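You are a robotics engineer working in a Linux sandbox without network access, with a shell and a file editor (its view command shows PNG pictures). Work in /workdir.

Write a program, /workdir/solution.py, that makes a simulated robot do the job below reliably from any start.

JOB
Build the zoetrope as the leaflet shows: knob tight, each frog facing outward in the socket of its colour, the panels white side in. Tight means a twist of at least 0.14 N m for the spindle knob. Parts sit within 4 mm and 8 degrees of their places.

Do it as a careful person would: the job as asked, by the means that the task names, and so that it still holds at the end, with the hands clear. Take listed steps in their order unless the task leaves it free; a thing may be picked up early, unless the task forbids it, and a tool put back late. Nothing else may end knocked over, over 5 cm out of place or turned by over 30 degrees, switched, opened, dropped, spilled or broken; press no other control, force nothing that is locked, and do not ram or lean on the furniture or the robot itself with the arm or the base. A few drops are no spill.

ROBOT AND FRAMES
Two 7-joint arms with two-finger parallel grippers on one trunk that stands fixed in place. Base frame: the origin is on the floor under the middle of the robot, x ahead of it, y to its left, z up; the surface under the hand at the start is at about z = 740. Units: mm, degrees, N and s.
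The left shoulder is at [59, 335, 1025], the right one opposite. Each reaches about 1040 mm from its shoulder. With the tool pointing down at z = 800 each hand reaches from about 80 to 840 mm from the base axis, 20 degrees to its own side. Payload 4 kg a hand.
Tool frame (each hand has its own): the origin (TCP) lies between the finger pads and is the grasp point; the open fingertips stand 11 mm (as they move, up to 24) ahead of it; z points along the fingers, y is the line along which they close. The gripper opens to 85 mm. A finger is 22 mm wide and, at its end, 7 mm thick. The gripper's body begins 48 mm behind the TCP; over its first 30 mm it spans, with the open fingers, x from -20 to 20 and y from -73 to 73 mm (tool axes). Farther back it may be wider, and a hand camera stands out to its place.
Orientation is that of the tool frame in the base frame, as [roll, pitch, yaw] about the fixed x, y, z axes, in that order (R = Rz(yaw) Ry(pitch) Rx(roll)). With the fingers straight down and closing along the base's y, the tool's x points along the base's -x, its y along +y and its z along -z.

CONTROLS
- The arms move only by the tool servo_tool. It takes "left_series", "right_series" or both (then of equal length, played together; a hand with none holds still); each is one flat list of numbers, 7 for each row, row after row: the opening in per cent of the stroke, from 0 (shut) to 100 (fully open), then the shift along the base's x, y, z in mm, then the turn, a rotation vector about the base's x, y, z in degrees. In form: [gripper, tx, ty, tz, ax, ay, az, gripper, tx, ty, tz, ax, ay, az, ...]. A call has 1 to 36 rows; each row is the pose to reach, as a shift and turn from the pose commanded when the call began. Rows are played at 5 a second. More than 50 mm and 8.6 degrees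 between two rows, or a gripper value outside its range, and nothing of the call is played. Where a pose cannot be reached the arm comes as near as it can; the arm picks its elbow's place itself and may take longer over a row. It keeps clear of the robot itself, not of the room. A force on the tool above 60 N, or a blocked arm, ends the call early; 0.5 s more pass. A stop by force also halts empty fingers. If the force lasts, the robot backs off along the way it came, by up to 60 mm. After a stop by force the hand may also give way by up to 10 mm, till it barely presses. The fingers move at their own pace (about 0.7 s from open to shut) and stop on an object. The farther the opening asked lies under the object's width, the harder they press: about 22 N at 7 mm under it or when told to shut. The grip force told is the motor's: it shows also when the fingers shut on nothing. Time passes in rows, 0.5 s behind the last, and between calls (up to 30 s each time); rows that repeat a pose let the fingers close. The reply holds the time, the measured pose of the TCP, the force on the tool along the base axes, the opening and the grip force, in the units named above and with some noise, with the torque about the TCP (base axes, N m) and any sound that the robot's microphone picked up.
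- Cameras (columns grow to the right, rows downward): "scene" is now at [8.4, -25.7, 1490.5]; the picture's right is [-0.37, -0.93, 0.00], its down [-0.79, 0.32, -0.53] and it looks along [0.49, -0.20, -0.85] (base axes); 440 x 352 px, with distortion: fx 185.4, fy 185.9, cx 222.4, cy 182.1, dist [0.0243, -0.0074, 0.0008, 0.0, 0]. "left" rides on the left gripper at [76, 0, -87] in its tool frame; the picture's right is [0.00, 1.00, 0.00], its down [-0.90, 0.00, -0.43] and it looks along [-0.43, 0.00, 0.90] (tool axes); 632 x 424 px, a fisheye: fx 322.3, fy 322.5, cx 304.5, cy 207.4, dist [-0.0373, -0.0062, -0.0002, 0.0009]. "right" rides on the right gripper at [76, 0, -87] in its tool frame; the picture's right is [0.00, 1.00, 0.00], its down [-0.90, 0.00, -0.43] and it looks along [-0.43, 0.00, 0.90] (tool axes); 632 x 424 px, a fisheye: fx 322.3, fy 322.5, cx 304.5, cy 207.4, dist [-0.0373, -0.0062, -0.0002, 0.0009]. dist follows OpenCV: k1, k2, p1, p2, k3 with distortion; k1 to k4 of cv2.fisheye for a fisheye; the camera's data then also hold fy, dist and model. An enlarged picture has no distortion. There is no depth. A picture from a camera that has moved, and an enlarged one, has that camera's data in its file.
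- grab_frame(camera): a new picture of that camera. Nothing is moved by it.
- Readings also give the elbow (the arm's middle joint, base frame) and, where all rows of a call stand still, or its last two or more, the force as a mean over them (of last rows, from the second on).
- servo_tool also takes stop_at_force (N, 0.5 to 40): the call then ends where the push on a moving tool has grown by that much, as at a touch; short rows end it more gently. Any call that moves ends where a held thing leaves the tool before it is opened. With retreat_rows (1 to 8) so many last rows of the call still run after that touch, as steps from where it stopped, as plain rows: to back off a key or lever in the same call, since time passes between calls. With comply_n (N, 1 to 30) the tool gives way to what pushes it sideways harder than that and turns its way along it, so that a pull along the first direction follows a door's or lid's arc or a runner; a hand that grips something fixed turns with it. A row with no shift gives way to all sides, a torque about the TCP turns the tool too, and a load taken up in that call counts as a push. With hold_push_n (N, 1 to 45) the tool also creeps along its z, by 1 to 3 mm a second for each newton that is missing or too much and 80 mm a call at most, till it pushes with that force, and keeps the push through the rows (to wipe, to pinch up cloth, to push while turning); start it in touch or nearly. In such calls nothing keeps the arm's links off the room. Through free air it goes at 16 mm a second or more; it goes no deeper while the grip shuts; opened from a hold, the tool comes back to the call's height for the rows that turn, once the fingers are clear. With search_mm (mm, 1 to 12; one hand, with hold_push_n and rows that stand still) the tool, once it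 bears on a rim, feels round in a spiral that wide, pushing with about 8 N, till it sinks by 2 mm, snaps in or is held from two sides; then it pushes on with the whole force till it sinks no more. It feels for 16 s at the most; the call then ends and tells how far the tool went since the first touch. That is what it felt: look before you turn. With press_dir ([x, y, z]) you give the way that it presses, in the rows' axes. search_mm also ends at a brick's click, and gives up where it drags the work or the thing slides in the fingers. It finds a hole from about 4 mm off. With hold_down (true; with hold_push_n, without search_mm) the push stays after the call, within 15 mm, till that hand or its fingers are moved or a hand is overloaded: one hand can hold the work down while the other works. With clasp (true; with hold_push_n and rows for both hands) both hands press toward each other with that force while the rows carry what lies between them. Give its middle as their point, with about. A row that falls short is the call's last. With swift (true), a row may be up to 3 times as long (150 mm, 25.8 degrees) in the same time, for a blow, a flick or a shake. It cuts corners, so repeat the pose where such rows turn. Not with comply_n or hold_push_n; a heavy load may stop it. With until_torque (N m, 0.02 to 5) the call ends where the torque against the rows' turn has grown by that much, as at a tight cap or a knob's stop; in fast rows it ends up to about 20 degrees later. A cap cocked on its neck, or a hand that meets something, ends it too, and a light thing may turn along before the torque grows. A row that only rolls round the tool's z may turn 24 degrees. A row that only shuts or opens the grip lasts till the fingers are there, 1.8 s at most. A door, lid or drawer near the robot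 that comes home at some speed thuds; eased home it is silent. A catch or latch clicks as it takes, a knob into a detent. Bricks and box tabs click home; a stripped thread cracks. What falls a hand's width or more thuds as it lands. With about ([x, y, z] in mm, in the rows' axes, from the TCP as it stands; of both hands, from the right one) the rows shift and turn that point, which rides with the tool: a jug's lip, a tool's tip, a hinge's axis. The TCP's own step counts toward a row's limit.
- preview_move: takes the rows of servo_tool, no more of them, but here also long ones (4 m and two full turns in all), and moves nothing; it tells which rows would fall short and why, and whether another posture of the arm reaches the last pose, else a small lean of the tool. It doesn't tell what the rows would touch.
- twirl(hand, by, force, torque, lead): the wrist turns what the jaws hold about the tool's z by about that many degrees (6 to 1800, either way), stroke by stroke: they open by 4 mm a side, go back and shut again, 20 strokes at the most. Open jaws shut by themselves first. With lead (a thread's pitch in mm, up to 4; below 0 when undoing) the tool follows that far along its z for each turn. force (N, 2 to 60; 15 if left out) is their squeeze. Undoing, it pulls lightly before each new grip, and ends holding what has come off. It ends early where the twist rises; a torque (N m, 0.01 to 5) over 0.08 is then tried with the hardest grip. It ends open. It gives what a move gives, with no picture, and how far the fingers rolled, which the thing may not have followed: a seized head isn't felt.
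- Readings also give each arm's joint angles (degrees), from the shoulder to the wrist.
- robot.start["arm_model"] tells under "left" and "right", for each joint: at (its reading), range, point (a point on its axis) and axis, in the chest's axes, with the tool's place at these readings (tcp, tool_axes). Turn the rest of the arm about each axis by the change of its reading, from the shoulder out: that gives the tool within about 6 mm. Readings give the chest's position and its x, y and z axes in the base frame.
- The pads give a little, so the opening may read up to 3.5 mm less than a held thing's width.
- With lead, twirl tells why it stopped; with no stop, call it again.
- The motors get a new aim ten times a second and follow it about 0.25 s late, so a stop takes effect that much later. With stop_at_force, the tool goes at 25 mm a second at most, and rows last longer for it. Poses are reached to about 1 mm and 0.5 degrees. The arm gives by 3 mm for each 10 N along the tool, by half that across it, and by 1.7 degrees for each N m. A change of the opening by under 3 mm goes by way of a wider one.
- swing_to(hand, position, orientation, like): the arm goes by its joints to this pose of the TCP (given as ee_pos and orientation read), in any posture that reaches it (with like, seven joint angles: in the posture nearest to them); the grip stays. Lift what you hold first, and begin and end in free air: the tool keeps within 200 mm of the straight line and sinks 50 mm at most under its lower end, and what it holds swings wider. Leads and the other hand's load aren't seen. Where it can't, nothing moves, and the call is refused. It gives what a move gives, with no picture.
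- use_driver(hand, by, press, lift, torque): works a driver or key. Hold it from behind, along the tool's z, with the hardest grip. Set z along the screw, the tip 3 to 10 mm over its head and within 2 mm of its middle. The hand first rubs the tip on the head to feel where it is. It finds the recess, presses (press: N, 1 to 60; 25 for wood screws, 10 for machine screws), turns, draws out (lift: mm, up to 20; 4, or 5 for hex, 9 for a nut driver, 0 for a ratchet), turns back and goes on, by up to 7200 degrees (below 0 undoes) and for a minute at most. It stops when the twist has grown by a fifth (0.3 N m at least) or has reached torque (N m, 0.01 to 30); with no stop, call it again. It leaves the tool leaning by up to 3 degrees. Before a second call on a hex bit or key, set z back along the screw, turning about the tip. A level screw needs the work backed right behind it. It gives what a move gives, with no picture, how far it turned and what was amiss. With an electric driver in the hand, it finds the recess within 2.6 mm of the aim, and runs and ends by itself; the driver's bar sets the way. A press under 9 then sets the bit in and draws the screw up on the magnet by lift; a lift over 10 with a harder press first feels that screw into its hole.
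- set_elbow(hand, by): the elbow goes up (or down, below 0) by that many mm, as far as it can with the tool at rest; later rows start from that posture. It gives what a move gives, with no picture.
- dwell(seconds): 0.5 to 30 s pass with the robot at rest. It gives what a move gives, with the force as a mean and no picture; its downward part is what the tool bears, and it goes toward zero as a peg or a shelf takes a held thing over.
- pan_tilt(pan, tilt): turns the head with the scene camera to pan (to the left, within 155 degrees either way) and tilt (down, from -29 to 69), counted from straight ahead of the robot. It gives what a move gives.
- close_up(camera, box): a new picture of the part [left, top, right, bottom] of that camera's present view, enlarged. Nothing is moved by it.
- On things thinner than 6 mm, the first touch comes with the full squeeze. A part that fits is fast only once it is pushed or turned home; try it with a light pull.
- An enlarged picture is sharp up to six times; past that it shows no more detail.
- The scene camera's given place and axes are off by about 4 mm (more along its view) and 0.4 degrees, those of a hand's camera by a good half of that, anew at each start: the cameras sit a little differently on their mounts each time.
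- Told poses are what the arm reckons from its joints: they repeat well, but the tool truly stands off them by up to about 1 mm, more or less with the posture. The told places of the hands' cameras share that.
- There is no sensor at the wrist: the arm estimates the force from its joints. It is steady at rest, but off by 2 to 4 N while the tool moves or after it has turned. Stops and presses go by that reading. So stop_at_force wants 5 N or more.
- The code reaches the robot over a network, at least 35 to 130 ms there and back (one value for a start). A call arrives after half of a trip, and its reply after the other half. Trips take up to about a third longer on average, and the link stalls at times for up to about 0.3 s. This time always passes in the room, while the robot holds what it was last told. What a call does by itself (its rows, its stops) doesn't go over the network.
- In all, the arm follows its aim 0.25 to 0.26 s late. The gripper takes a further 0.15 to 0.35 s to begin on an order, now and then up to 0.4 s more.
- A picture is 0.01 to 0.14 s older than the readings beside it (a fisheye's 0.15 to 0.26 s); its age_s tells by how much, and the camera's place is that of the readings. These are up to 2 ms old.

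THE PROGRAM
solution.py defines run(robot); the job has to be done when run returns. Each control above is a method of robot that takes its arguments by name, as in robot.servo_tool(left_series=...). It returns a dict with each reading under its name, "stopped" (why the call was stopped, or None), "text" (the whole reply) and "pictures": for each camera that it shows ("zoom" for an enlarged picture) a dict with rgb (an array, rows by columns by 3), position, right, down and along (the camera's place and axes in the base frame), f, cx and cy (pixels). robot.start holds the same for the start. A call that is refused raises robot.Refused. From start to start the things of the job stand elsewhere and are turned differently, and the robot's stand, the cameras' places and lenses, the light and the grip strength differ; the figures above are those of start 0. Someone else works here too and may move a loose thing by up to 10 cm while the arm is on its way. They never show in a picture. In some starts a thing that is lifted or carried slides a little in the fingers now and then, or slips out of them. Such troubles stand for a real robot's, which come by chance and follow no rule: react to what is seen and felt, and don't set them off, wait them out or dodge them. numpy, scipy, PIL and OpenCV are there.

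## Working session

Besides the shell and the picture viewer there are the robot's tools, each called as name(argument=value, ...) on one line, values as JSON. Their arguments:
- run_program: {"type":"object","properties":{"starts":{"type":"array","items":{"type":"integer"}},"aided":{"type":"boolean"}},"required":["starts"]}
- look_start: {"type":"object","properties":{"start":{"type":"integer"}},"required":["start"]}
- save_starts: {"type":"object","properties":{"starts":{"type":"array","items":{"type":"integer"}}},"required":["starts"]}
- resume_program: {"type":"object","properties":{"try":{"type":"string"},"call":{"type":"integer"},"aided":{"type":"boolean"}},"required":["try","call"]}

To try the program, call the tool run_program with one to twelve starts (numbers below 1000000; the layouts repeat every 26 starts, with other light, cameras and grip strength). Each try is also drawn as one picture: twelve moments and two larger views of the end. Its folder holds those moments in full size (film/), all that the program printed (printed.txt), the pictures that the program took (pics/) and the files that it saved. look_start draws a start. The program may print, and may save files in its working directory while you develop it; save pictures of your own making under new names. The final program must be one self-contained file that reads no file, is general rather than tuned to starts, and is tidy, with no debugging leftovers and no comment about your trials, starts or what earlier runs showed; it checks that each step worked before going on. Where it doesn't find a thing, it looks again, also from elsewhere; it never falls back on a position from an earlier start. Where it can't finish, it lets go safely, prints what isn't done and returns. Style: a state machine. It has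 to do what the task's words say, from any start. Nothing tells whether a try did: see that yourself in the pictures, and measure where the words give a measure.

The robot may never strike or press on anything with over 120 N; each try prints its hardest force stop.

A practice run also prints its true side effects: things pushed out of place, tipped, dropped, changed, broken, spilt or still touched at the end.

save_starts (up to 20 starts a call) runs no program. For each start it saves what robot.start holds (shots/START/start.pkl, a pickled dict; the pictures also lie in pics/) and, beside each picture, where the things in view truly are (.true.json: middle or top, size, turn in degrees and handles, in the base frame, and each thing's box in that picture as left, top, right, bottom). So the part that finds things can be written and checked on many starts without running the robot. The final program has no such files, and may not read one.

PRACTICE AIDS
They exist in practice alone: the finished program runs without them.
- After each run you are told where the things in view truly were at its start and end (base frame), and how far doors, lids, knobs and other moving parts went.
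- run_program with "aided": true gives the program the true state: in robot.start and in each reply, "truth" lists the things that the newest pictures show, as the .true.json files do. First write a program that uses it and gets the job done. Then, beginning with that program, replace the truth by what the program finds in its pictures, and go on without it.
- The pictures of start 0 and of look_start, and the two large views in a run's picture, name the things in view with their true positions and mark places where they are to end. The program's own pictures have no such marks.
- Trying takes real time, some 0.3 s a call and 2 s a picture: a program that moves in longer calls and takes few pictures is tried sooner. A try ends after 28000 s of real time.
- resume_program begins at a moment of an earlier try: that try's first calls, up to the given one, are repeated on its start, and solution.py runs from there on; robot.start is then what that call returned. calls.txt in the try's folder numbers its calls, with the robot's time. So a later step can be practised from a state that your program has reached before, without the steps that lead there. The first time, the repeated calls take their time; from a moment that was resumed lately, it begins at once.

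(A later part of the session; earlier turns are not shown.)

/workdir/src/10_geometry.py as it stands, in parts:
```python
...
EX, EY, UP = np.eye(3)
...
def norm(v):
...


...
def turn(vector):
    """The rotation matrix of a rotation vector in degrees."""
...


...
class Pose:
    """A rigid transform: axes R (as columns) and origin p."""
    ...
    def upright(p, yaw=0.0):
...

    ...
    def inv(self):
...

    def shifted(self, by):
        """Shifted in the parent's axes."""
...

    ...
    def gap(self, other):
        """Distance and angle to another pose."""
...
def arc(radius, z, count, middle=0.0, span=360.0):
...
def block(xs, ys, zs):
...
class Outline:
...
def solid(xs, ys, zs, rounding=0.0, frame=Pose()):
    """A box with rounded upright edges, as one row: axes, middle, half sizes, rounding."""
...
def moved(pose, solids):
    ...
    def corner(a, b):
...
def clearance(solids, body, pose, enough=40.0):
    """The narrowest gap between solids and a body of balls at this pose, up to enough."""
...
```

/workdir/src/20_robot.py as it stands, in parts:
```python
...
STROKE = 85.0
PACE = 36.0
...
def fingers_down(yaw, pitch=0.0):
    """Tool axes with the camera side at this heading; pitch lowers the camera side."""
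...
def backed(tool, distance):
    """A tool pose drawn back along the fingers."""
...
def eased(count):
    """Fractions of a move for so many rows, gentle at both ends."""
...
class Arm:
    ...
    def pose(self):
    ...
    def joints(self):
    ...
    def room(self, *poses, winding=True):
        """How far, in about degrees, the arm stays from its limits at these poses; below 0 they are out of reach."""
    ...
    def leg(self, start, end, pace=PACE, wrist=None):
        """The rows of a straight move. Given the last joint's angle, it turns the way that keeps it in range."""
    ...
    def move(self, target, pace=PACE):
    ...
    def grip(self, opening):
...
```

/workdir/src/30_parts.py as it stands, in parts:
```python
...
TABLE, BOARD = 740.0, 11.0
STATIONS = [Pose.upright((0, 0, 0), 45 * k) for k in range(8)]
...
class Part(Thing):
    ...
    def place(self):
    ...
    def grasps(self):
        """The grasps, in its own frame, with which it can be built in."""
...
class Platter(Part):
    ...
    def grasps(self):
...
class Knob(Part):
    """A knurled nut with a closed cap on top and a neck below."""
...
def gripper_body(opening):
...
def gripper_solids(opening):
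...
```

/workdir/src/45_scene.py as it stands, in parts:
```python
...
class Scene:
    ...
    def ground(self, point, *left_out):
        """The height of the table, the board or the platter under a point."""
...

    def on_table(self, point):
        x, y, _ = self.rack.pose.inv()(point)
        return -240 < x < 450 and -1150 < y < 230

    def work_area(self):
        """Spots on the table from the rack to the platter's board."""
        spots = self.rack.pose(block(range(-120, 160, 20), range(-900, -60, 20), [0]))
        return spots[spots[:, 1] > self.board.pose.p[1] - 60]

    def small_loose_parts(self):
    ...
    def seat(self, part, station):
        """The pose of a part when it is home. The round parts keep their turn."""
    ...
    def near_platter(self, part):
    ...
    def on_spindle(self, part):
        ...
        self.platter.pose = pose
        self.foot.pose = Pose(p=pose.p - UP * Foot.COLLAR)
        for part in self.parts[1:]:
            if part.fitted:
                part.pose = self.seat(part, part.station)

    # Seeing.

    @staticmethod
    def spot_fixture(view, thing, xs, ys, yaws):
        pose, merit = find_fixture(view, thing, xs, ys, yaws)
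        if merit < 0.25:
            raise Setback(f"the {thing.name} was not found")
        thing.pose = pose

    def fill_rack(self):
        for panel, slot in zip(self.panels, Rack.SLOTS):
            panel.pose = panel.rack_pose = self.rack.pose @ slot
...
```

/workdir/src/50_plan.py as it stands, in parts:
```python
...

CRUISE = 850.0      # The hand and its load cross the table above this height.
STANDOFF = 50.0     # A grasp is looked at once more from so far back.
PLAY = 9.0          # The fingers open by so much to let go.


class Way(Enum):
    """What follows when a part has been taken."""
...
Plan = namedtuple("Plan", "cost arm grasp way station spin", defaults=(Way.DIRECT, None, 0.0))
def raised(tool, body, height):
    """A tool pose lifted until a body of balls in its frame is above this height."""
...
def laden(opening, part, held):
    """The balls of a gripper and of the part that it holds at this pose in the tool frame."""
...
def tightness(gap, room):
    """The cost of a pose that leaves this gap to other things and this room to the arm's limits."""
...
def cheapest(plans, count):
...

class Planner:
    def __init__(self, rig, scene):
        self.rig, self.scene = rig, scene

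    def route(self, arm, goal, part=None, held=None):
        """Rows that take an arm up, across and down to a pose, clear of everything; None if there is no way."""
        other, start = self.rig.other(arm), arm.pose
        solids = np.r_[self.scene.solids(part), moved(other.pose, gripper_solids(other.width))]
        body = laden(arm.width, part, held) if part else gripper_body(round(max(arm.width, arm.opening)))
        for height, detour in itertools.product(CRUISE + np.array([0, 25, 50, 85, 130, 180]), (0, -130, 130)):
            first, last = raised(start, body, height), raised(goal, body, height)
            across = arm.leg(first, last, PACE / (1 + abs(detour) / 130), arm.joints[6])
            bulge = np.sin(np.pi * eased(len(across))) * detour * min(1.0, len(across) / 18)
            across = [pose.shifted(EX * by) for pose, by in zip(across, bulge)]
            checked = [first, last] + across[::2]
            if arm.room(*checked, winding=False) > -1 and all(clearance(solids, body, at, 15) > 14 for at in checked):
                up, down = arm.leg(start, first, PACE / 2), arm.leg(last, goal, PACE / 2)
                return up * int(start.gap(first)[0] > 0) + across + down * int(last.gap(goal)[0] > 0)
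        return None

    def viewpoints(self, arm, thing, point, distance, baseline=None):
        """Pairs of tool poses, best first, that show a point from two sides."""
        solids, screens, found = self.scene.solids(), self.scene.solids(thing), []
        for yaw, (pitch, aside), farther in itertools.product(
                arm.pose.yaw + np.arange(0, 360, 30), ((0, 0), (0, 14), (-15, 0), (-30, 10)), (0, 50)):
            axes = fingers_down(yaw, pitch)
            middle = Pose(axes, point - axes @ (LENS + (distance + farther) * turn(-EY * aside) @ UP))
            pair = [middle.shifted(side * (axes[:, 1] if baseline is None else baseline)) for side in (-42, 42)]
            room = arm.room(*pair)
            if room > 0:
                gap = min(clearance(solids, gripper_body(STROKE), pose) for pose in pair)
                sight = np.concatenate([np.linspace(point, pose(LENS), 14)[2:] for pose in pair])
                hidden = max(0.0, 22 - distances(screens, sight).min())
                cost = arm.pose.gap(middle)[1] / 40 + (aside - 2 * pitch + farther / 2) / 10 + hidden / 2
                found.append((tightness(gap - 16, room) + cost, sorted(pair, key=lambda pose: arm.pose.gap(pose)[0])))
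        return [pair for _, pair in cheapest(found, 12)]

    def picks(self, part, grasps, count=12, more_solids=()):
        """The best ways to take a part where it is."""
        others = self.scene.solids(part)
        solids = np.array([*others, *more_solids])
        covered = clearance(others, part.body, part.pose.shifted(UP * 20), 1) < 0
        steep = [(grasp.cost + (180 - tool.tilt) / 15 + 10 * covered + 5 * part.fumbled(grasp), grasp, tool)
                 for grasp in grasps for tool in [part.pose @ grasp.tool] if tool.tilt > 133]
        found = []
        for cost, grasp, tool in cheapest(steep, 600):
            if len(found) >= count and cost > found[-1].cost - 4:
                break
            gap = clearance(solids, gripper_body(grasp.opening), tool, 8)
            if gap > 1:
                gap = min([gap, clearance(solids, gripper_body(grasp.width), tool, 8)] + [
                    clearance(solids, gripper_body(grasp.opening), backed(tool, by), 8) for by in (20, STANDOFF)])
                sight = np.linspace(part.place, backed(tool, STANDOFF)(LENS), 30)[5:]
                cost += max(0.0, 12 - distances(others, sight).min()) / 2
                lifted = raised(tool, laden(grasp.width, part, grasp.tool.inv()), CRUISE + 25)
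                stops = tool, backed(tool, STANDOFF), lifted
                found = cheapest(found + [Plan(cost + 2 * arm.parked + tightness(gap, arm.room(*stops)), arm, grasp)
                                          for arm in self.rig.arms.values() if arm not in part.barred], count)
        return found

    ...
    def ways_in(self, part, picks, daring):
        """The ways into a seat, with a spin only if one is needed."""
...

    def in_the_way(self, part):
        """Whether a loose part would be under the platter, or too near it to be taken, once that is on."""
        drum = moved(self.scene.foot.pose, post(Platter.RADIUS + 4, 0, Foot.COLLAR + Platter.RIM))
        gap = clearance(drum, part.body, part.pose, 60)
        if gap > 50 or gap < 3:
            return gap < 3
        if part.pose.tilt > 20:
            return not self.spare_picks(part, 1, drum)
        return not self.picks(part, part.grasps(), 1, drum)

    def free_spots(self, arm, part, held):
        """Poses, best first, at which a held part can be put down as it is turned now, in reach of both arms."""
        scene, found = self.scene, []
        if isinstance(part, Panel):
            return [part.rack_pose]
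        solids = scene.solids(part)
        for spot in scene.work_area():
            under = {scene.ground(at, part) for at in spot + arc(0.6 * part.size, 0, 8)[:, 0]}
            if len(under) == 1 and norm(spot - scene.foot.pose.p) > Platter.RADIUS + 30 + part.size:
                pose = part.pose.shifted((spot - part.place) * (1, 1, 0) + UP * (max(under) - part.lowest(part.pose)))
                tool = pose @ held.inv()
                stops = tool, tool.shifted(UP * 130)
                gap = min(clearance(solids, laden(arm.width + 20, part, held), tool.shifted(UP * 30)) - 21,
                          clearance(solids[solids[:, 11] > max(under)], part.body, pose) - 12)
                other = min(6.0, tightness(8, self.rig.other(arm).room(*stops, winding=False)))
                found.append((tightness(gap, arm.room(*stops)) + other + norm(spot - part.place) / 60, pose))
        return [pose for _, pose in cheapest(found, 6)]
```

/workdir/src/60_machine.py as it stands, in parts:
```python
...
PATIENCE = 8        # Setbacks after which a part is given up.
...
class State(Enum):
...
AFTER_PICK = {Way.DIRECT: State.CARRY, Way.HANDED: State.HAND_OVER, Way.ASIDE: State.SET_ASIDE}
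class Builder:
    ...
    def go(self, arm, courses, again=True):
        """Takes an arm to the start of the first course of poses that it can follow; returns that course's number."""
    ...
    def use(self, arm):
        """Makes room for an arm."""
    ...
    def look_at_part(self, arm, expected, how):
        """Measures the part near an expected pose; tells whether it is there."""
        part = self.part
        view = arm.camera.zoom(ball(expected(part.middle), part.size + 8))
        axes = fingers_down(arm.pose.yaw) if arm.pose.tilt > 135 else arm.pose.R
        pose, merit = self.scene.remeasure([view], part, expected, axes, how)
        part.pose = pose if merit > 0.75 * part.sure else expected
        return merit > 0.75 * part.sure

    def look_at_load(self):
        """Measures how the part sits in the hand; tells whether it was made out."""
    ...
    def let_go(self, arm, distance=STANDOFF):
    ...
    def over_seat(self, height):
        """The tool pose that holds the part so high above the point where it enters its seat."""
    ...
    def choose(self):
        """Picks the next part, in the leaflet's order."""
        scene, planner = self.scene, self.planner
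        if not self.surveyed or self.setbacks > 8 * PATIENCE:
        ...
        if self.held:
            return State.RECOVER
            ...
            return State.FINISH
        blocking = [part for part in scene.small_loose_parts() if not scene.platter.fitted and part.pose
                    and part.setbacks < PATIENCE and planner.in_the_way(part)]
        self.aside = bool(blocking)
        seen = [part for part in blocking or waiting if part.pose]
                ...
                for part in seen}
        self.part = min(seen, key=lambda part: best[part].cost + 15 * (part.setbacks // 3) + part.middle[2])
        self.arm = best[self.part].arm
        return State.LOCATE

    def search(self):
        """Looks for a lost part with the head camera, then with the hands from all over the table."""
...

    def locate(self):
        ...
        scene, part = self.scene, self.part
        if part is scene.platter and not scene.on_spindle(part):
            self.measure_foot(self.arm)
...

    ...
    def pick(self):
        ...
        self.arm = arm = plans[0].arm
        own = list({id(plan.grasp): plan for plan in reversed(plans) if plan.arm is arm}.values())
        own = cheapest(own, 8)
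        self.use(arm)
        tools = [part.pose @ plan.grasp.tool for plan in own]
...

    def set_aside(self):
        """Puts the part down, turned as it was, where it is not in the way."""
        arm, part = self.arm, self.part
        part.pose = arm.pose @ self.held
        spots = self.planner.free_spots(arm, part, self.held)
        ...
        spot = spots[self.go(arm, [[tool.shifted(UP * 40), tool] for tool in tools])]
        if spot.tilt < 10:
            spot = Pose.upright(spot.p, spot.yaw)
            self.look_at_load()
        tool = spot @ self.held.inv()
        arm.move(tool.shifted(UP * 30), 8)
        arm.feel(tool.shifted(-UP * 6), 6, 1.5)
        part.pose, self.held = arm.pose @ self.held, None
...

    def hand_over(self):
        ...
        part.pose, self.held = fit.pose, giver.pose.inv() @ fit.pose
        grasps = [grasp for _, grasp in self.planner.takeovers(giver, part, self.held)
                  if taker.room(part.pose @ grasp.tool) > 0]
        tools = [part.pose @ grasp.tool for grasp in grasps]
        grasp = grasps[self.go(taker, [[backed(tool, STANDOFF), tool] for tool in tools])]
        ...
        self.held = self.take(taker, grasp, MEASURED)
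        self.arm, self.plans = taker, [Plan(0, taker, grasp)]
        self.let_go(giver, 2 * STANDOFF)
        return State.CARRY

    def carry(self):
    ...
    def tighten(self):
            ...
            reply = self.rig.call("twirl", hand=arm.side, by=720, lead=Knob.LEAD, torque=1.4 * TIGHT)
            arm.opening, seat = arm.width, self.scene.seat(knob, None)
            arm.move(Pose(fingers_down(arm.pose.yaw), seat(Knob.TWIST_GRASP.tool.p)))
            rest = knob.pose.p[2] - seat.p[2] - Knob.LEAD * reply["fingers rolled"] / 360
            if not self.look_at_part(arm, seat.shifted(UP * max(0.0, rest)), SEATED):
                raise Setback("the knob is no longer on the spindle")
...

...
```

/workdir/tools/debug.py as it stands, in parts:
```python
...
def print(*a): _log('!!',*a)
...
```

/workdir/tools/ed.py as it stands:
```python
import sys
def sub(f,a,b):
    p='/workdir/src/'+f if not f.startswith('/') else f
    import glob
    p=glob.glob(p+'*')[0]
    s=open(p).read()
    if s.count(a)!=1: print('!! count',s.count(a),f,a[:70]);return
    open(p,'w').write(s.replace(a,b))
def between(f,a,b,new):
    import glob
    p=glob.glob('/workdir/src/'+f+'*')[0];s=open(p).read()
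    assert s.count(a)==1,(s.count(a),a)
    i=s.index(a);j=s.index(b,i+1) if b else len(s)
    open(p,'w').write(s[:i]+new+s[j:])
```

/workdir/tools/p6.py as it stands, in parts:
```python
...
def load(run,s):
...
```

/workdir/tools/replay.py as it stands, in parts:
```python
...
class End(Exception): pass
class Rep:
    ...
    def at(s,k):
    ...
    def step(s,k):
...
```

View /workdir/pics/a.png

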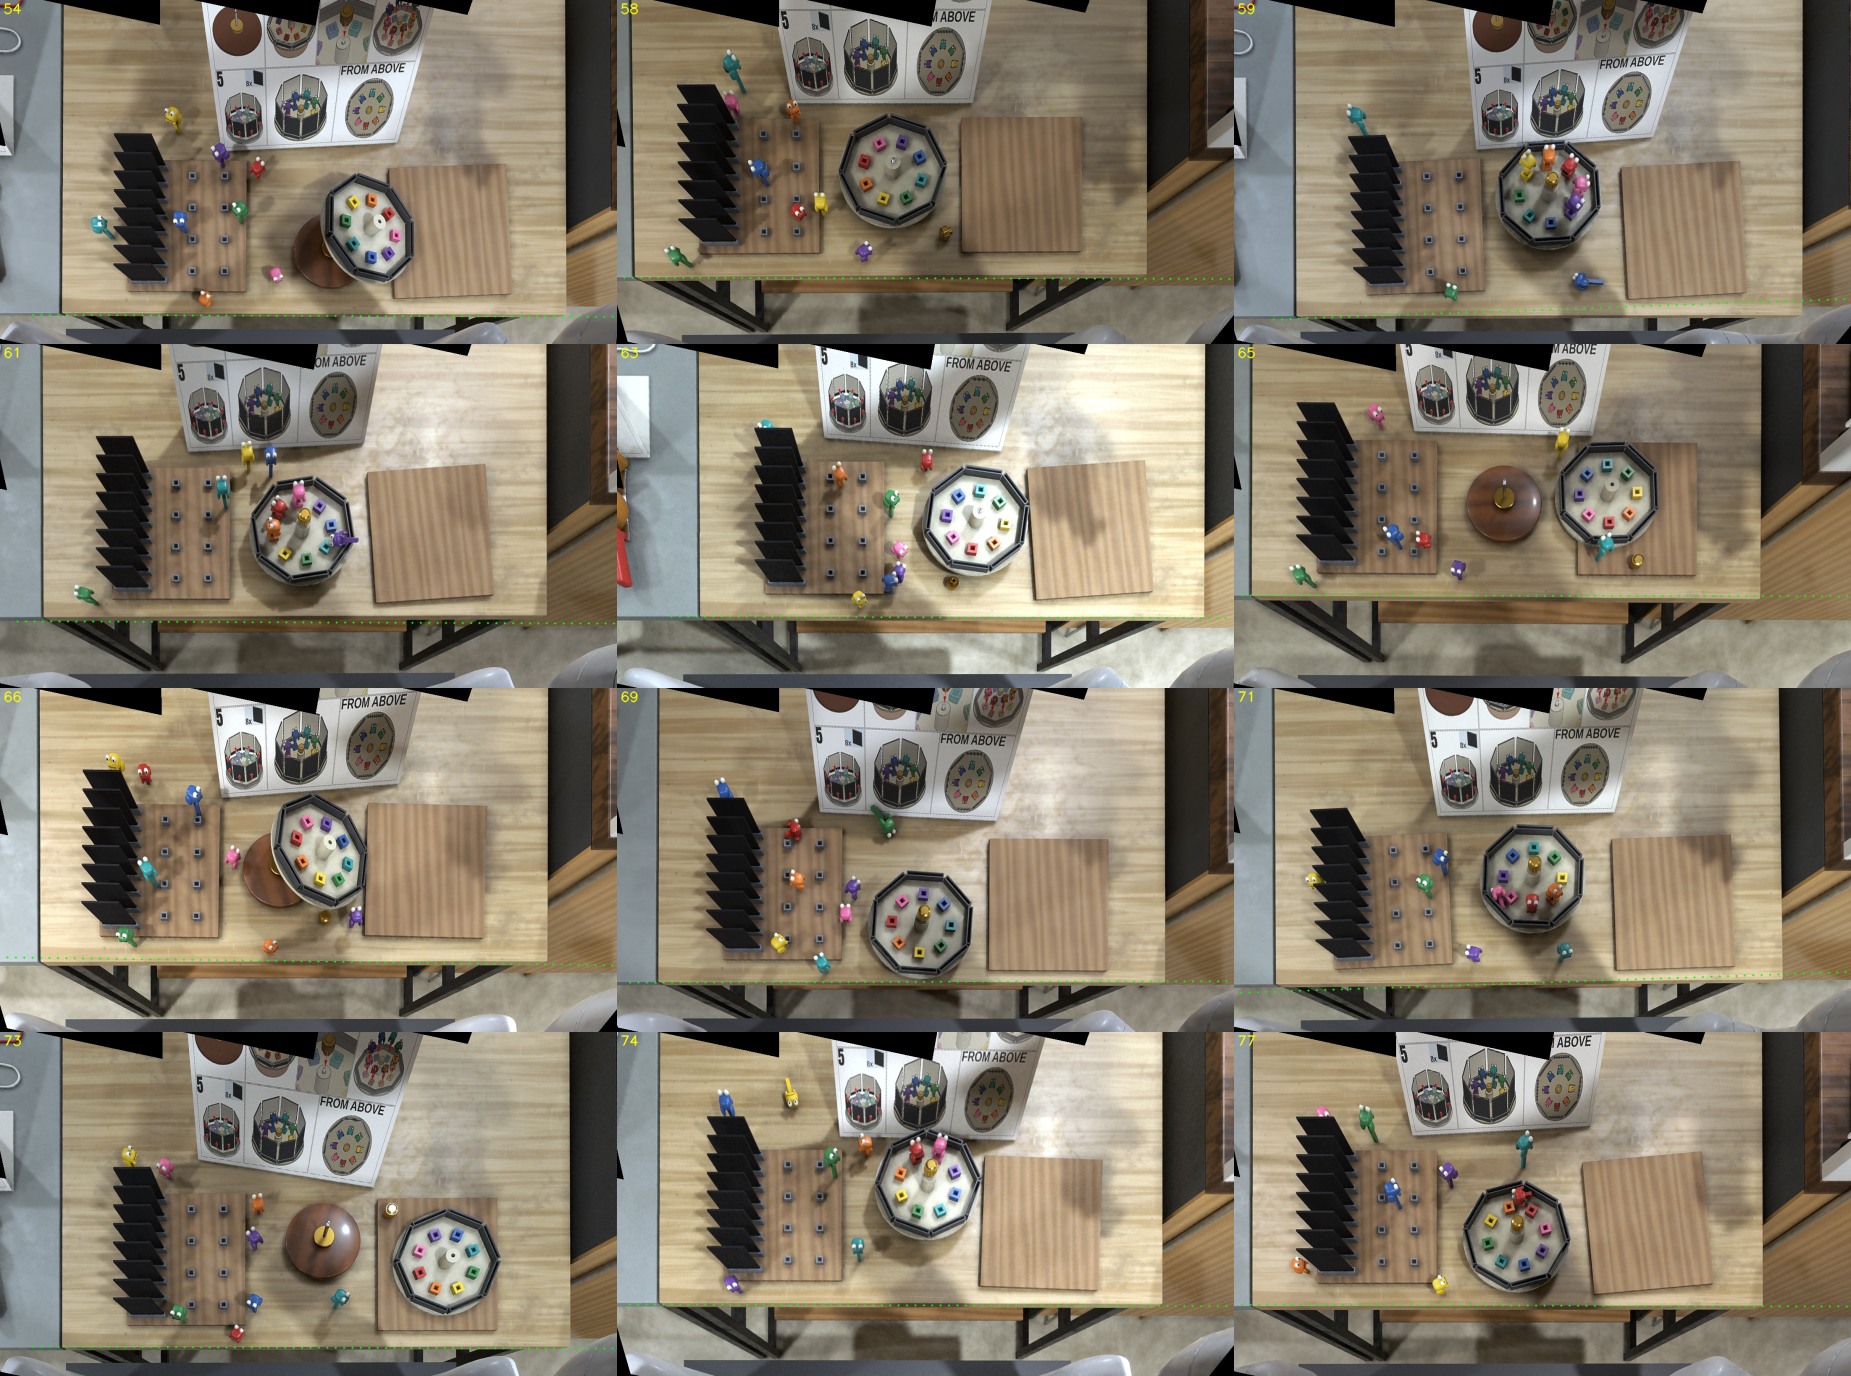

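```bash
cd /workdir/tools && cat > /tmp/e.py <<'E'
from ed import *
between('45','''    def on_table(self, point):''','''    def work_area''','''    def from_edge(self, point):
        """How far a point is inside the table's edges; the rack stands in its near left corner."""
        x, y, _ = point - self.rack.pose.p
        return min(x + 205, 490 - x, y + 995, 205 - y)

    def on_table(self, point):
        return self.from_edge(point) > -20

''')
between('50','''    def route(self''','''    def viewpoints''','''    def route(self, arm, goal, part=None, held=None):
        """Rows that take an arm up, across and down to a pose, clear of everything; None if there is no way.

        A load is carried slowly and low, and away from the table's edge.
        """
        other, start = self.rig.other(arm), arm.pose
        solids = np.r_[self.scene.solids(part), moved(other.pose, gripper_solids(other.width))]
        body = laden(arm.width, part, held) if part else gripper_body(round(max(arm.width, arm.opening)))
        pace, lowest, slope = (0.7 * PACE, LOW, 0.5 * PACE) if part else (PACE, CRUISE, 0.0)
        first, last = raised(start, body, lowest), raised(goal, body, lowest)

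        def least_height(pose):
            return next((height for height in np.arange(lowest, CRUISE + 190, 20)
                         if clearance(solids, body, raised(pose, body, height), 15) > 14), None)

        def by_way_of(detour):
            across = [first] + arm.leg(first, last, pace / (1 + abs(detour) / 130), arm.joints[6])
            bulge = np.sin(np.pi * np.r_[0, eased(len(across) - 1)]) * detour * min(1.0, len(across) / 19)
            across = [pose.shifted(EX * by) for pose, by in zip(across, bulge)]
            heights = list(itertools.takewhile(bool, map(least_height, across)))
            if len(heights) < len(across):
                return None
            apart = np.maximum(0, abs(np.subtract.outer(range(len(across)), range(len(across)))) - 2)
            rows = [raised(pose, body, height) for pose, height in zip(across, (heights - slope * apart).max(1))]
            if arm.room(*rows, winding=False) < -1 or any(clearance(solids, body, pose, 15) < 12 for pose in rows):
                return None
            up, down = arm.leg(start, rows[0], PACE / 2), arm.leg(rows[-1], goal, PACE / 2)
            return up * int(start.gap(rows[0])[0] > 0) + rows[1:] + down * int(rows[-1].gap(goal)[0] > 0)

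        def risk(rows):
            places = [(pose @ held)(part.middle) for pose in rows]
            return sum((place[2] - TABLE) * (1 + max(0.0, 170 - self.scene.from_edge(place)) / 20) for place in places)

        ways = filter(None, map(by_way_of, (0, 65, 130, -130) if part else (0, -130, 130)))
        return min(ways, key=risk, default=None) if part else next(ways, None)

''')
sub('50','''CRUISE = 850.0      # The hand and its load cross the table above this height.
''','''CRUISE = 850.0      # An empty hand crosses the table above this height,
LOW = 780.0         # and a load above this one.
''')
E
PYTHONPATH=$PYTHONPATH:. python3 /tmp/e.py; cat p3.py; grep -n "CRUISE" ../src/*.py
```

```text
from replay import *
import lib,io,time
lib._LOG=io.StringIO()
for key,k in (((22,16),None),((22,5),None),((22,23),None)):
    R=Rep(*key);seen=set()
    for k,(name,n,sn) in enumerate(R.snaps[:-1]):
        if name=='PLAN' and (sn['part'] not in seen or 'panel 1' in sn['part'] and key[1]==5):
            seen.add(sn['part']);t=time.time();b,r=R.step(k);p=b.plans[0] if b.plans else None
            if 'panel' in sn['part'] and not (key[1]==5 and sn['part']=='panel 1'): continue
            print(key[1],k,sn['part'][:7],'t%.0f'%b.part.pose.tilt,'%.1fs'%(time.time()-t),p and '%s c%.0f %s d%.1f o%d tt%.0f sp%d'%(p.way.name,p.cost,p.arm.side[0],(p.grasp.tool(UP*tip_ahead(p.grasp.width))-b.part.handle)@p.grasp.tool.R[:,2],p.grasp.opening,(b.part.pose@p.grasp.tool).tilt,p.spin))
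../src/50_plan.py:5:CRUISE = 850.0      # An empty hand crosses the table above this height,
../src/50_plan.py:53:        pace, lowest, slope = (0.7 * PACE, LOW, 0.5 * PACE) if part else (PACE, CRUISE, 0.0)
../src/50_plan.py:57:            return next((height for height in np.arange(lowest, CRUISE + 190, 20)
../src/50_plan.py:115:                lifted = raised(tool, laden(grasp.width, part, grasp.tool.inv()), CRUISE + 25)
../src/50_plan.py:137:            above = raised(tool, load, CRUISE + (50 if isinstance(part, Panel) else 25))
../src/60_machine.py:424:        above = self.over_seat(CRUISE - seat.p[2] - part.travel).shifted(beside)
../src/60_machine.py:531:                self.let_go(free, STANDOFF * (free.pose.p[2] < CRUISE + 180))
../src/60_machine.py:536:        arm.move(raised(arm.pose, laden(arm.width, part, self.held), CRUISE), 10)
```

```bash
cd /workdir/tools && cat > /tmp/e.py <<'E'
from ed import *
between('50','''    def route(self''','''    def viewpoints''','''    def route(self, arm, goal, part=None, held=None):
        """Rows that take an arm up, across and down to a pose, clear of everything; None if there is no way.

        A load goes slowly, no higher than it must, and away from the table's edge.
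        """
        other, start = self.rig.other(arm), arm.pose
        solids = np.r_[self.scene.solids(part), moved(other.pose, gripper_solids(other.width))]
        body = laden(arm.width, part, held) if part else gripper_body(round(max(arm.width, arm.opening)))
        pace, lowest, slope = (0.75 * PACE, TAKE_OFF, 0.5 * PACE) if part else (PACE, CRUISE, 0.0)
        first, last = raised(start, body, lowest), raised(goal, body, CRUISE)

        def least_height(row, pose):
            return next((height for height in np.arange(min(CRUISE, lowest + slope * row), CRUISE + 190, 20)
                         if clearance(solids, body, raised(pose, body, height), 15) > 14), None)

        def by_way_of(detour):
            across = [first] + arm.leg(first, last, pace / (1 + abs(detour) / 200), arm.joints[6])
            bulge = np.sin(np.pi * np.r_[0, eased(len(across) - 1)]) * detour * min(1.0, len(across) / 19)
            across = [pose.shifted(EX * by) for pose, by in zip(across, bulge)]
            heights = list(itertools.takewhile(bool, itertools.starmap(least_height, enumerate(across))))
            if len(heights) < len(across):
                return None
            apart = np.maximum(0, abs(np.subtract.outer(range(len(across)), range(len(across)))) - 1)
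            rows = [raised(pose, body, height) for pose, height in zip(across, (heights - slope * apart).max(1))]
            if arm.room(*rows, winding=False) < -1 or any(clearance(solids, body, pose, 15) < 12 for pose in rows):
                return None
            up, down = arm.leg(start, rows[0], PACE / 2), arm.leg(rows[-1], goal, PACE / 2)
            return up * int(start.gap(rows[0])[0] > 0) + rows[1:] + down * int(rows[-1].gap(goal)[0] > 0.01)

        def risk(rows):
            places = [(pose @ held)(part.middle) for pose in rows]
            return sum((place[2] - TABLE) * (1 + max(0.0, 170 - self.scene.from_edge(place)) / 20) for place in places)

        ways = filter(None, map(by_way_of, (0, 65, 130, -130) if part else (0, -130, 130)))
        return min(ways, key=risk, default=None) if part else next(ways, None)

''')
sub('50','''CRUISE = 850.0      # An empty hand crosses the table above this height,
LOW = 780.0         # and a load above this one.
''','''CRUISE = 850.0      # The hand and its load cross the table above this height.
TAKE_OFF = 780.0    # A load is lifted straight up to this height at least.
''')
E
PYTHONPATH=$PYTHONPATH:. python3 /tmp/e.py
cat > p8.py <<'E'
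"""replans all recorded routes; compares with the old planner"""
from replay import *
import lib,io,time,re
lib._LOG=io.StringIO()
src=open('/workdir/backup/src_023/50_plan.py').read()
ns=dict(vars(lib));exec(src,ns);old=ns['Planner'].route
new=Planner.route;stats=[]
def spy(p,arm,goal,part=None,held=None):
    t=time.time();a=new(p,arm,goal,part,held);t=time.time()-t;o=old(p,arm,goal,part,held)
    def d(r):
        if not r: return None
        P=[arm.pose]+r;step=max(x.gap(y)[0] for x,y in zip(P,P[1:]));ang=max(x.gap(y)[1] for x,y in zip(P,P[1:]))
        pl=[(q@held)(part.middle) if part else q.p for q in r]
        return len(r),round(step),round(ang,1),round(max(x[2] for x in pl)),sum(p.scene.from_edge(x)<120 for x in pl)
    stats.append((cur,part and part.name,d(a),d(o),t))
    return a or o
Planner.route=spy
for s in map(int,sys.argv[2:]):
    R=Rep(int(sys.argv[1]),s)
    for k,(name,n,sn) in enumerate(R.snaps[:-1]):
        if name in('CARRY','PICK'):
            cur=(s,k,name);b,st=R.at(k)
            def stop(*a,**k): raise End('x')
            b.look_at_platter=b.look_at_part=stop
            try: b.step(st)
            except End: pass
for loaded in (0,1):
    S=[x for x in stats if bool(x[1])==loaded]
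    print('loaded',loaded,len(S),'new none',sum(not x[2] for x in S),'old none',sum(not x[3] for x in S),'time',np.mean([x[4] for x in S]).round(2),max(x[4] for x in S))
    B=[x for x in S if x[2] and x[3]]
    print(' new mean',np.mean([x[2] for x in B],0).round(1),'max',np.max([x[2] for x in B],0));print(' old mean',np.mean([x[3] for x in B],0).round(1),'max',np.max([x[3] for x in B],0))
    for x in S:
        if x[3] and not x[2]: print('  lost',x)
E
time python3 p8.py 22 5 16 23 10
```

```text
loaded 0 76 new none 0 old none 0 time 0.01 0.02104806900024414
 new mean [ 16.3  19.    6.8 943.4   7.9] max [  45.    48.     8.3 1110.    45. ]
 old mean [ 16.3  19.    6.8 943.4   7.9] max [  45.    48.     8.3 1110.    45. ]
loaded 1 55 new none 0 old none 0 time 0.08 0.20102262496948242
 new mean [ 23.1  29.5   5.2 914.3   2.6] max [ 47.   40.    8.4 975.   13. ]
 old mean [ 24.6  31.7   5.5 906.1   6.3] max [ 50.   48.    8.4 974.   34. ]
real	0m12.998s
user	0m12.609s
sys	0m0.456s
```

```bash
cd /workdir/tools && cat > /tmp/e.py <<'E'
from ed import *
sub('50','''class Planner:
''','''def one_per_grasp(plans, count):
    return cheapest({id(plan.grasp): plan for plan in reversed(plans)}.values(), count)


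class Planner:
''')
between('50','''    @staticmethod
    def takeovers''','''    def in_the_way''','''    def takeovers(self, giver, part, held):
        """The ways to take a part out of the hand that holds it, such that it can then be built in."""
        fingers, taker = moved(held.inv(), gripper_solids(giver.width + PLAY)), self.rig.other(giver)
        gaps = [(clearance(fingers, gripper_body(grasp.opening), grasp.tool), grasp) for grasp in part.grasps()]
        picks = cheapest([Plan(grasp.cost + tightness(gap + 1, 10), taker, grasp) for gap, grasp in gaps], 40)
        return one_per_grasp(self.ways_in(part, picks, -0.5) or picks, 10)

    def meetings(self, giver, part, held):
        """Poses of a part, best first, at which the other hand can take it over, each with that hand's grasp."""
        taker, solids = self.rig.other(giver), self.scene.solids(part)
        takeovers, found = self.takeovers(giver, part, held), []
        for rise, slant, roll, place in itertools.product((45, 20, 0, 65), (0, 25, -25), range(0, 360, 20),
                                                          block((400, 470, 540), (0, 100, -100), (900, 980))):
            pose = Pose(turn(UP * taker.sign * (90 + slant)) @ turn(EY * (90 - rise)) @ turn(UP * roll), place)
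            give = pose @ held.inv()
            if give.R[2, 2] < 0.1 and give.R[1, 2] * taker.sign > 0.3:
                room = giver.room(give, backed(give, 2 * STANDOFF))
                over_drum = norm((place - self.scene.foot.pose.p)[:2]) < 190
                risk = 3 * over_drum + place[2] / 60 + max(0.0, 200 - self.scene.from_edge(place)) / 20
                for plan in takeovers if room > 3 else ():
                    take = pose @ plan.grasp.tool
                    both = min(room, taker.room(take, backed(take, 2 * STANDOFF)))
                    found.append((plan.cost + risk + tightness(8, both / 2 - 2) + abs(slant) / 25
                                  + giver.pose.gap(give)[1] / 90, pose, plan.grasp))
        clear = ((pose, grasp) for _, pose, grasp in cheapest(found, 500) if all(
            clearance(solids, gripper_body(STROKE), backed(pose @ tool, by)) > 25
            for tool in (held.inv(), grasp.tool) for by in (0, 2 * STANDOFF)))
        return list(itertools.islice(clear, 30))

''')
between('50','''    def free_spots''',None,'''    def free_spots(self, arm, part, held):
        """Poses, best first, at which a held part can be put down; upright, if the grasp allows it."""
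        if held.tilt > STEEP:
            if isinstance(part, Panel):
                return [part.rack_pose @ station for station in STATIONS[::4]]
            axes = turn(UP * part.pose.yaw)
        else:
            axes = (arm.pose.R if arm.pose.tilt > STEEP else fingers_down(arm.pose.yaw)) @ held.R
        options = (self.spots_for(arm, part, held, Pose(turn(UP * by) @ axes)) for by in (0, 90, -90, 180))
        return next(filter(None, options), [])

    def spots_for(self, arm, part, held, turned):
        """The free spots for a part that is turned like this, if possible near by and in reach of both arms."""
        scene, found = self.scene, []
        solids = scene.solids(part)
        for spot in scene.work_area():
            under = {scene.ground(at, part) for at in spot + arc(0.6 * part.size, 0, 8)[:, 0]}
            if len(under) == 1 and norm(spot - scene.foot.pose.p) > Platter.RADIUS + 30 + min(part.size, 90):
                pose = turned.shifted((spot - turned(part.middle)) * (1, 1, 0) + UP * (max(under) - part.lowest(turned)))
                tool = pose @ held.inv()
                stops = tool, tool.shifted(UP * 130)
                gap = min(clearance(solids, laden(arm.width + 20, part, held), tool.shifted(UP * 30)) - 21,
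                          clearance(solids[solids[:, 11] > max(under)], part.body, pose) - 12)
                other = min(6.0, tightness(8, self.rig.other(arm).room(*stops, winding=False)))
                far = norm(spot - part.place) + 2 * max(0.0, 150 - scene.from_edge(spot))
                found.append((tightness(gap, arm.room(*stops)) + other + far / 60, pose))
        return [pose for _, pose in cheapest(found, 6)]
''')
sub('50','''PLAY = 9.0          # The fingers open by so much to let go.
''','''PLAY = 9.0          # The fingers open by so much to let go.
STEEP = 133.0       # Near the table the fingers point down by this much at least, counted from straight up.
''')
sub('50','if tool.tilt > 133]','if tool.tilt > STEEP]')
sub('60','arm.pose.tilt > 135 else','arm.pose.tilt > STEEP else')
sub('60','''        own = list({id(plan.grasp): plan for plan in reversed(plans) if plan.arm is arm}.values())
        own = cheapest(own, 8)
''','''        own = one_per_grasp([plan for plan in plans if plan.arm is arm], 8)
''')
sub('60','''        grasps = [grasp for _, grasp in self.planner.takeovers(giver, part, self.held)
                  if taker.room(part.pose @ grasp.tool) > 0]
''','''        grasps = [plan.grasp for plan in self.planner.takeovers(giver, part, self.held)
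                  if taker.room(part.pose @ plan.grasp.tool) > 0]
''')
sub('60','''        self.arm, self.plans = taker, [Plan(0, taker, grasp)]
        self.let_go(giver, 2 * STANDOFF)
        return State.CARRY
''','''        way = Way.ASIDE if part is self.scene.knob else Way.DIRECT
        self.arm, self.plans = taker, [Plan(0, taker, grasp, way)]
        self.let_go(giver, 2 * STANDOFF)
        return AFTER_PICK[way]
''')
sub('60','''            self.look_at_load()
            arm.move(self.over_seat(height)''','''            self.look_at_load()
            if part is scene.knob and self.held.tilt < 174:
                return State.SET_ASIDE
            arm.move(self.over_seat(height)''')
sub('60','''        """Puts the part down, turned as it was, where it is not in the way."""
        arm, part = self.arm, self.part
''','''        """Puts the part down where it is not in the way and can be taken anew."""
        arm, part = self.arm, self.part
        self.use(arm)
''')
sub('60','''        if spot.tilt < 10:
            spot = Pose.upright(spot.p, spot.yaw)
            self.look_at_load()
''','''        if spot.tilt < 10:
            self.look_at_load()
''')
sub('60','''            arm.opening, seat = arm.width, self.scene.seat(knob, None)
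''','''            arm.opening, seat = arm.width, self.scene.seat(knob, None)
            if arm.width < Knob.TWIST_GRASP.width + 3:
                arm.grip(Knob.TWIST_GRASP.opening)
''')
sub('60','''        blocking = [part for part in scene.small_loose_parts() if not scene.platter.fitted and part.pose
                    and part.setbacks < PATIENCE and planner.in_the_way(part)]
''','''        blocking = [part for part in planner.blocking() if part.setbacks < PATIENCE]
''')
sub('50','''    def in_the_way(self, part):''','''    def blocking(self):
        """The parts that must be moved before the platter can go onto the spindle."""
        scene = self.scene
        if scene.platter.fitted or not scene.platter.pose:
            return []
        if norm((scene.platter.place - scene.foot.pose.p)[:2]) < Platter.RADIUS + 50:
            return [scene.platter]
        return [part for part in scene.small_loose_parts() if part.pose and self.in_the_way(part)]

    def in_the_way(self, part):''')
sub('60','''        if part is scene.platter and not scene.on_spindle(part):''','''        if part is scene.platter and not self.aside:''')
sub('60','''        self.part = min(seen, key=lambda part: best[part].cost + 15 * (part.setbacks // 3) + part.middle[2])
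''','''        self.part = min(seen, key=lambda part: self.turn_of(part, best[part]))
''')
sub('60','''    def search(self):''','''    def turn_of(self, part, plan):
        """Sorts parts: first what lies on the platter, then what is low and easy to take, last what is near the edge."""
        rank = plan.cost + part.middle[2] + 15 * (part.setbacks // 3) - 150 * self.scene.near_platter(part)
        return round(rank / 2), -self.scene.from_edge(part.place)

    def search(self):''')
E
PYTHONPATH=$PYTHONPATH:. python3 /tmp/e.py; python3 -c "import mujoco" ; python3 -c "import pybullet"; cat lib.py | head -40
```

```text
import glob,json,sys,os,pickle,time
for _f in sorted(glob.glob('/workdir/src/*.py')): exec(compile(open(_f).read(),_f,'exec'))
from PIL import Image
np.set_printoptions(precision=2,suppress=True,linewidth=170)
def loadpic(f):
    d=json.load(open(f[:-4]+'.json'));d['rgb']=np.array(Image.open(f).convert('RGB'));return d
def rundir(n): return glob.glob('/workdir/runs/%03d_*'%n)[0]
def zooms(n): return sorted(glob.glob(rundir(n)+'/pics/*zoom.png'),key=lambda f:int(os.path.basename(f).split('_')[0]))
def draw(view,pts,im=None,col=(0,255,0),r=1):
    im=view.rgb.copy() if im is None else im
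    for u in view.project(np.asarray(pts).reshape(-1,3)):
        if np.abs(u).max()<5000: cv2.circle(im,tuple(int(v) for v in np.round(u*16)),int(16*r),col,-1,cv2.LINE_AA,4)
    return im
def sheet(out,ims,cols=3,scale=1.0,labels=None):
    ims=[cv2.resize(i if i.ndim==3 else np.dstack([i]*3),None,fx=scale,fy=scale,interpolation=cv2.INTER_AREA if scale<1 else cv2.INTER_CUBIC) for i in ims]
    h=max(i.shape[0] for i in ims);w=max(i.shape[1] for i in ims);cols=min(cols,len(ims))
    W=np.zeros((h*((len(ims)+cols-1)//cols),w*cols,3),np.uint8)
    for k,i in enumerate(ims):
        W[h*(k//cols):h*(k//cols)+i.shape[0],w*(k%cols):w*(k%cols)+i.shape[1]]=i
        cv2.putText(W,str(labels[k] if labels else k),(w*(k%cols)+3,h*(k//cols)+13),0,0.45,(255,255,0),1,cv2.LINE_AA)
    Image.fromarray(W).save('/workdir/pics/'+out+'.png')
def dataset(n=14):
    for d in sorted(glob.glob('/workdir/runs/%03d_*'%n)):
        Z=sorted(glob.glob(d+'/pics/*zoom.png'));D=pickle.load(open(d+'/data.pkl','rb'));D['dir']=d;D['start']=int(d.split('start')[1]);D['Z']=Z
        D['view']=lambda i,D=D:View(loadpic(D['Z'][i]),Pose(*D['cal'][D['log'][i][1]][:2]) if D['log'][i][1]!='scene' else Pose())
        yield D
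HT={43:0,53:1,65:2,75:3,79:4,72:5,60:6,48:7}
def allviews(): return pickle.load(open('/tmp/views.pkl','rb'))
def V(d): return View({**d['pic'],'rgb':np.array(Image.open(d['file']).convert('RGB'))},Pose(*d['err']))
def TOOL(d): return Pose(Rotation.from_euler('xyz',d['tool'][0],degrees=True).as_matrix(),d['tool'][1])Traceback (most recent call last):
  File "<string>", line 1, in <module>
    import pybullet
ModuleNotFoundError: No module named 'pybullet'
```

```bash
cd /workdir/tools && python3 -c "import mujoco;print(mujoco.__version__)" && cat > sim.py <<'E'
"""own little drop model, built from the solution's own solids: gives plausible rest poses for dropped parts"""
from replay import *
import mujoco,lib,io
lib._LOG=io.StringIO()
def q(R): x=Rotation.from_matrix(R).as_quat();return [x[3],*x[:3]]
def J(v): return ' '.join('%.6f'%a for a in np.ravel(v))
def model(scene,part):
    g=[]
    x,y,_=scene.rack.pose.p
    S=np.r_[solid((x-205,x+490),(y-995,y+205),(TABLE-100,TABLE)),scene.solids(part)[1:]]
    for s in S:
        R=s[:9].reshape(3,3);h=s[12:15]/1e3
        if s[15]>=s[12]-1e-6 and s[15]>0: g.append(f'<geom type="cylinder" size="{h[0]} {h[2]}" pos="{J(s[9:12]/1e3)}" quat="{J(q(R))}"/>')
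        else: g.append(f'<geom type="box" size="{J(h)}" pos="{J(s[9:12]/1e3)}" quat="{J(q(R))}"/>')
    clouds=part.clouds
    meshes=''.join(f'<mesh name="m{i}" vertex="{J(c[::1+len(c)//130]/1e3)}"/>' for i,c in enumerate(clouds))
    body=''.join(f'<geom type="mesh" mesh="m{i}"/>' for i in range(len(clouds)))
    if isinstance(part,Panel): meshes='';body='<geom type="box" size=".002 .038 .05" pos="0 0 .05"/>'
    return mujoco.MjModel.from_xml_string(f'<mujoco><option timestep="0.0005" cone="elliptic"/><default><geom friction="0.6 0.002 0.0002" condim="6" solref="0.003 0.6"/></default><asset>{meshes}</asset><worldbody>{"".join(g)}<body><freejoint/>{body}</body></worldbody></mujoco>')
def drop(m,pose,vel,rng):
    d=mujoco.MjData(m);d.qpos[:]=[*(pose.p/1e3),*q(pose.R)];d.qvel[:3]=np.array(vel)/1e3+rng.normal(0,.01,3);d.qvel[3:]=rng.normal(0,.7,3)
    mujoco.mj_step(m,d,5000)
    return Pose(Rotation.from_quat([*d.qpos[4:],d.qpos[3]]).as_matrix(),d.qpos[:3]*1e3)
if __name__=='__main__':
    rng=np.random.default_rng(0);out=[]
    for run,s in [(22,int(d.split('start')[1])) for d in glob.glob('/workdir/runs/022_*')]+[(21,int(d.split('start')[1])) for d in glob.glob('/workdir/runs/021_*')]:
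        R=Rep(run,s)
        for k,(name,n,sn) in enumerate(R.snaps[:-1]):
            if name!='CARRY' or R.snaps[k-1][0]!='PICK' or R.snaps[k+1][0]!='INSERT' or sn['part']=='platter': continue
            try: b,st=R.at(k)
            except Exception as e: print(run,s,k,e);break
            got=[]
            def go(arm,courses,again=True):
                if arm is b.arm: got.append(b.planner.route(arm,courses[0][0],*b.load(arm)))
                raise End('x')
            b.go=go;b.use=lambda a:0
            try: b.step(st)
            except End: pass
            if not got or not got[0]: continue
            rows=[b.arm.pose]+got[0]+got[0][-1:];m=model(b.scene,b.part)
            for _ in range(4):
                i=int(rng.integers(len(rows)-1));P=drop(m,rows[i]@b.held,(rows[i+1].p-rows[i].p)*5,rng)
                out.append(dict(key=(run,s,k),name=b.part.name,pose=(P.R,P.p),f=i/len(rows)))
    pickle.dump(out,open('/tmp/drops.pkl','wb'));print(len(out))
E
time python3 sim.py
```

```text
3.10.0
564
real	1m25.890s
user	1m25.588s
sys	0m0.408s
```

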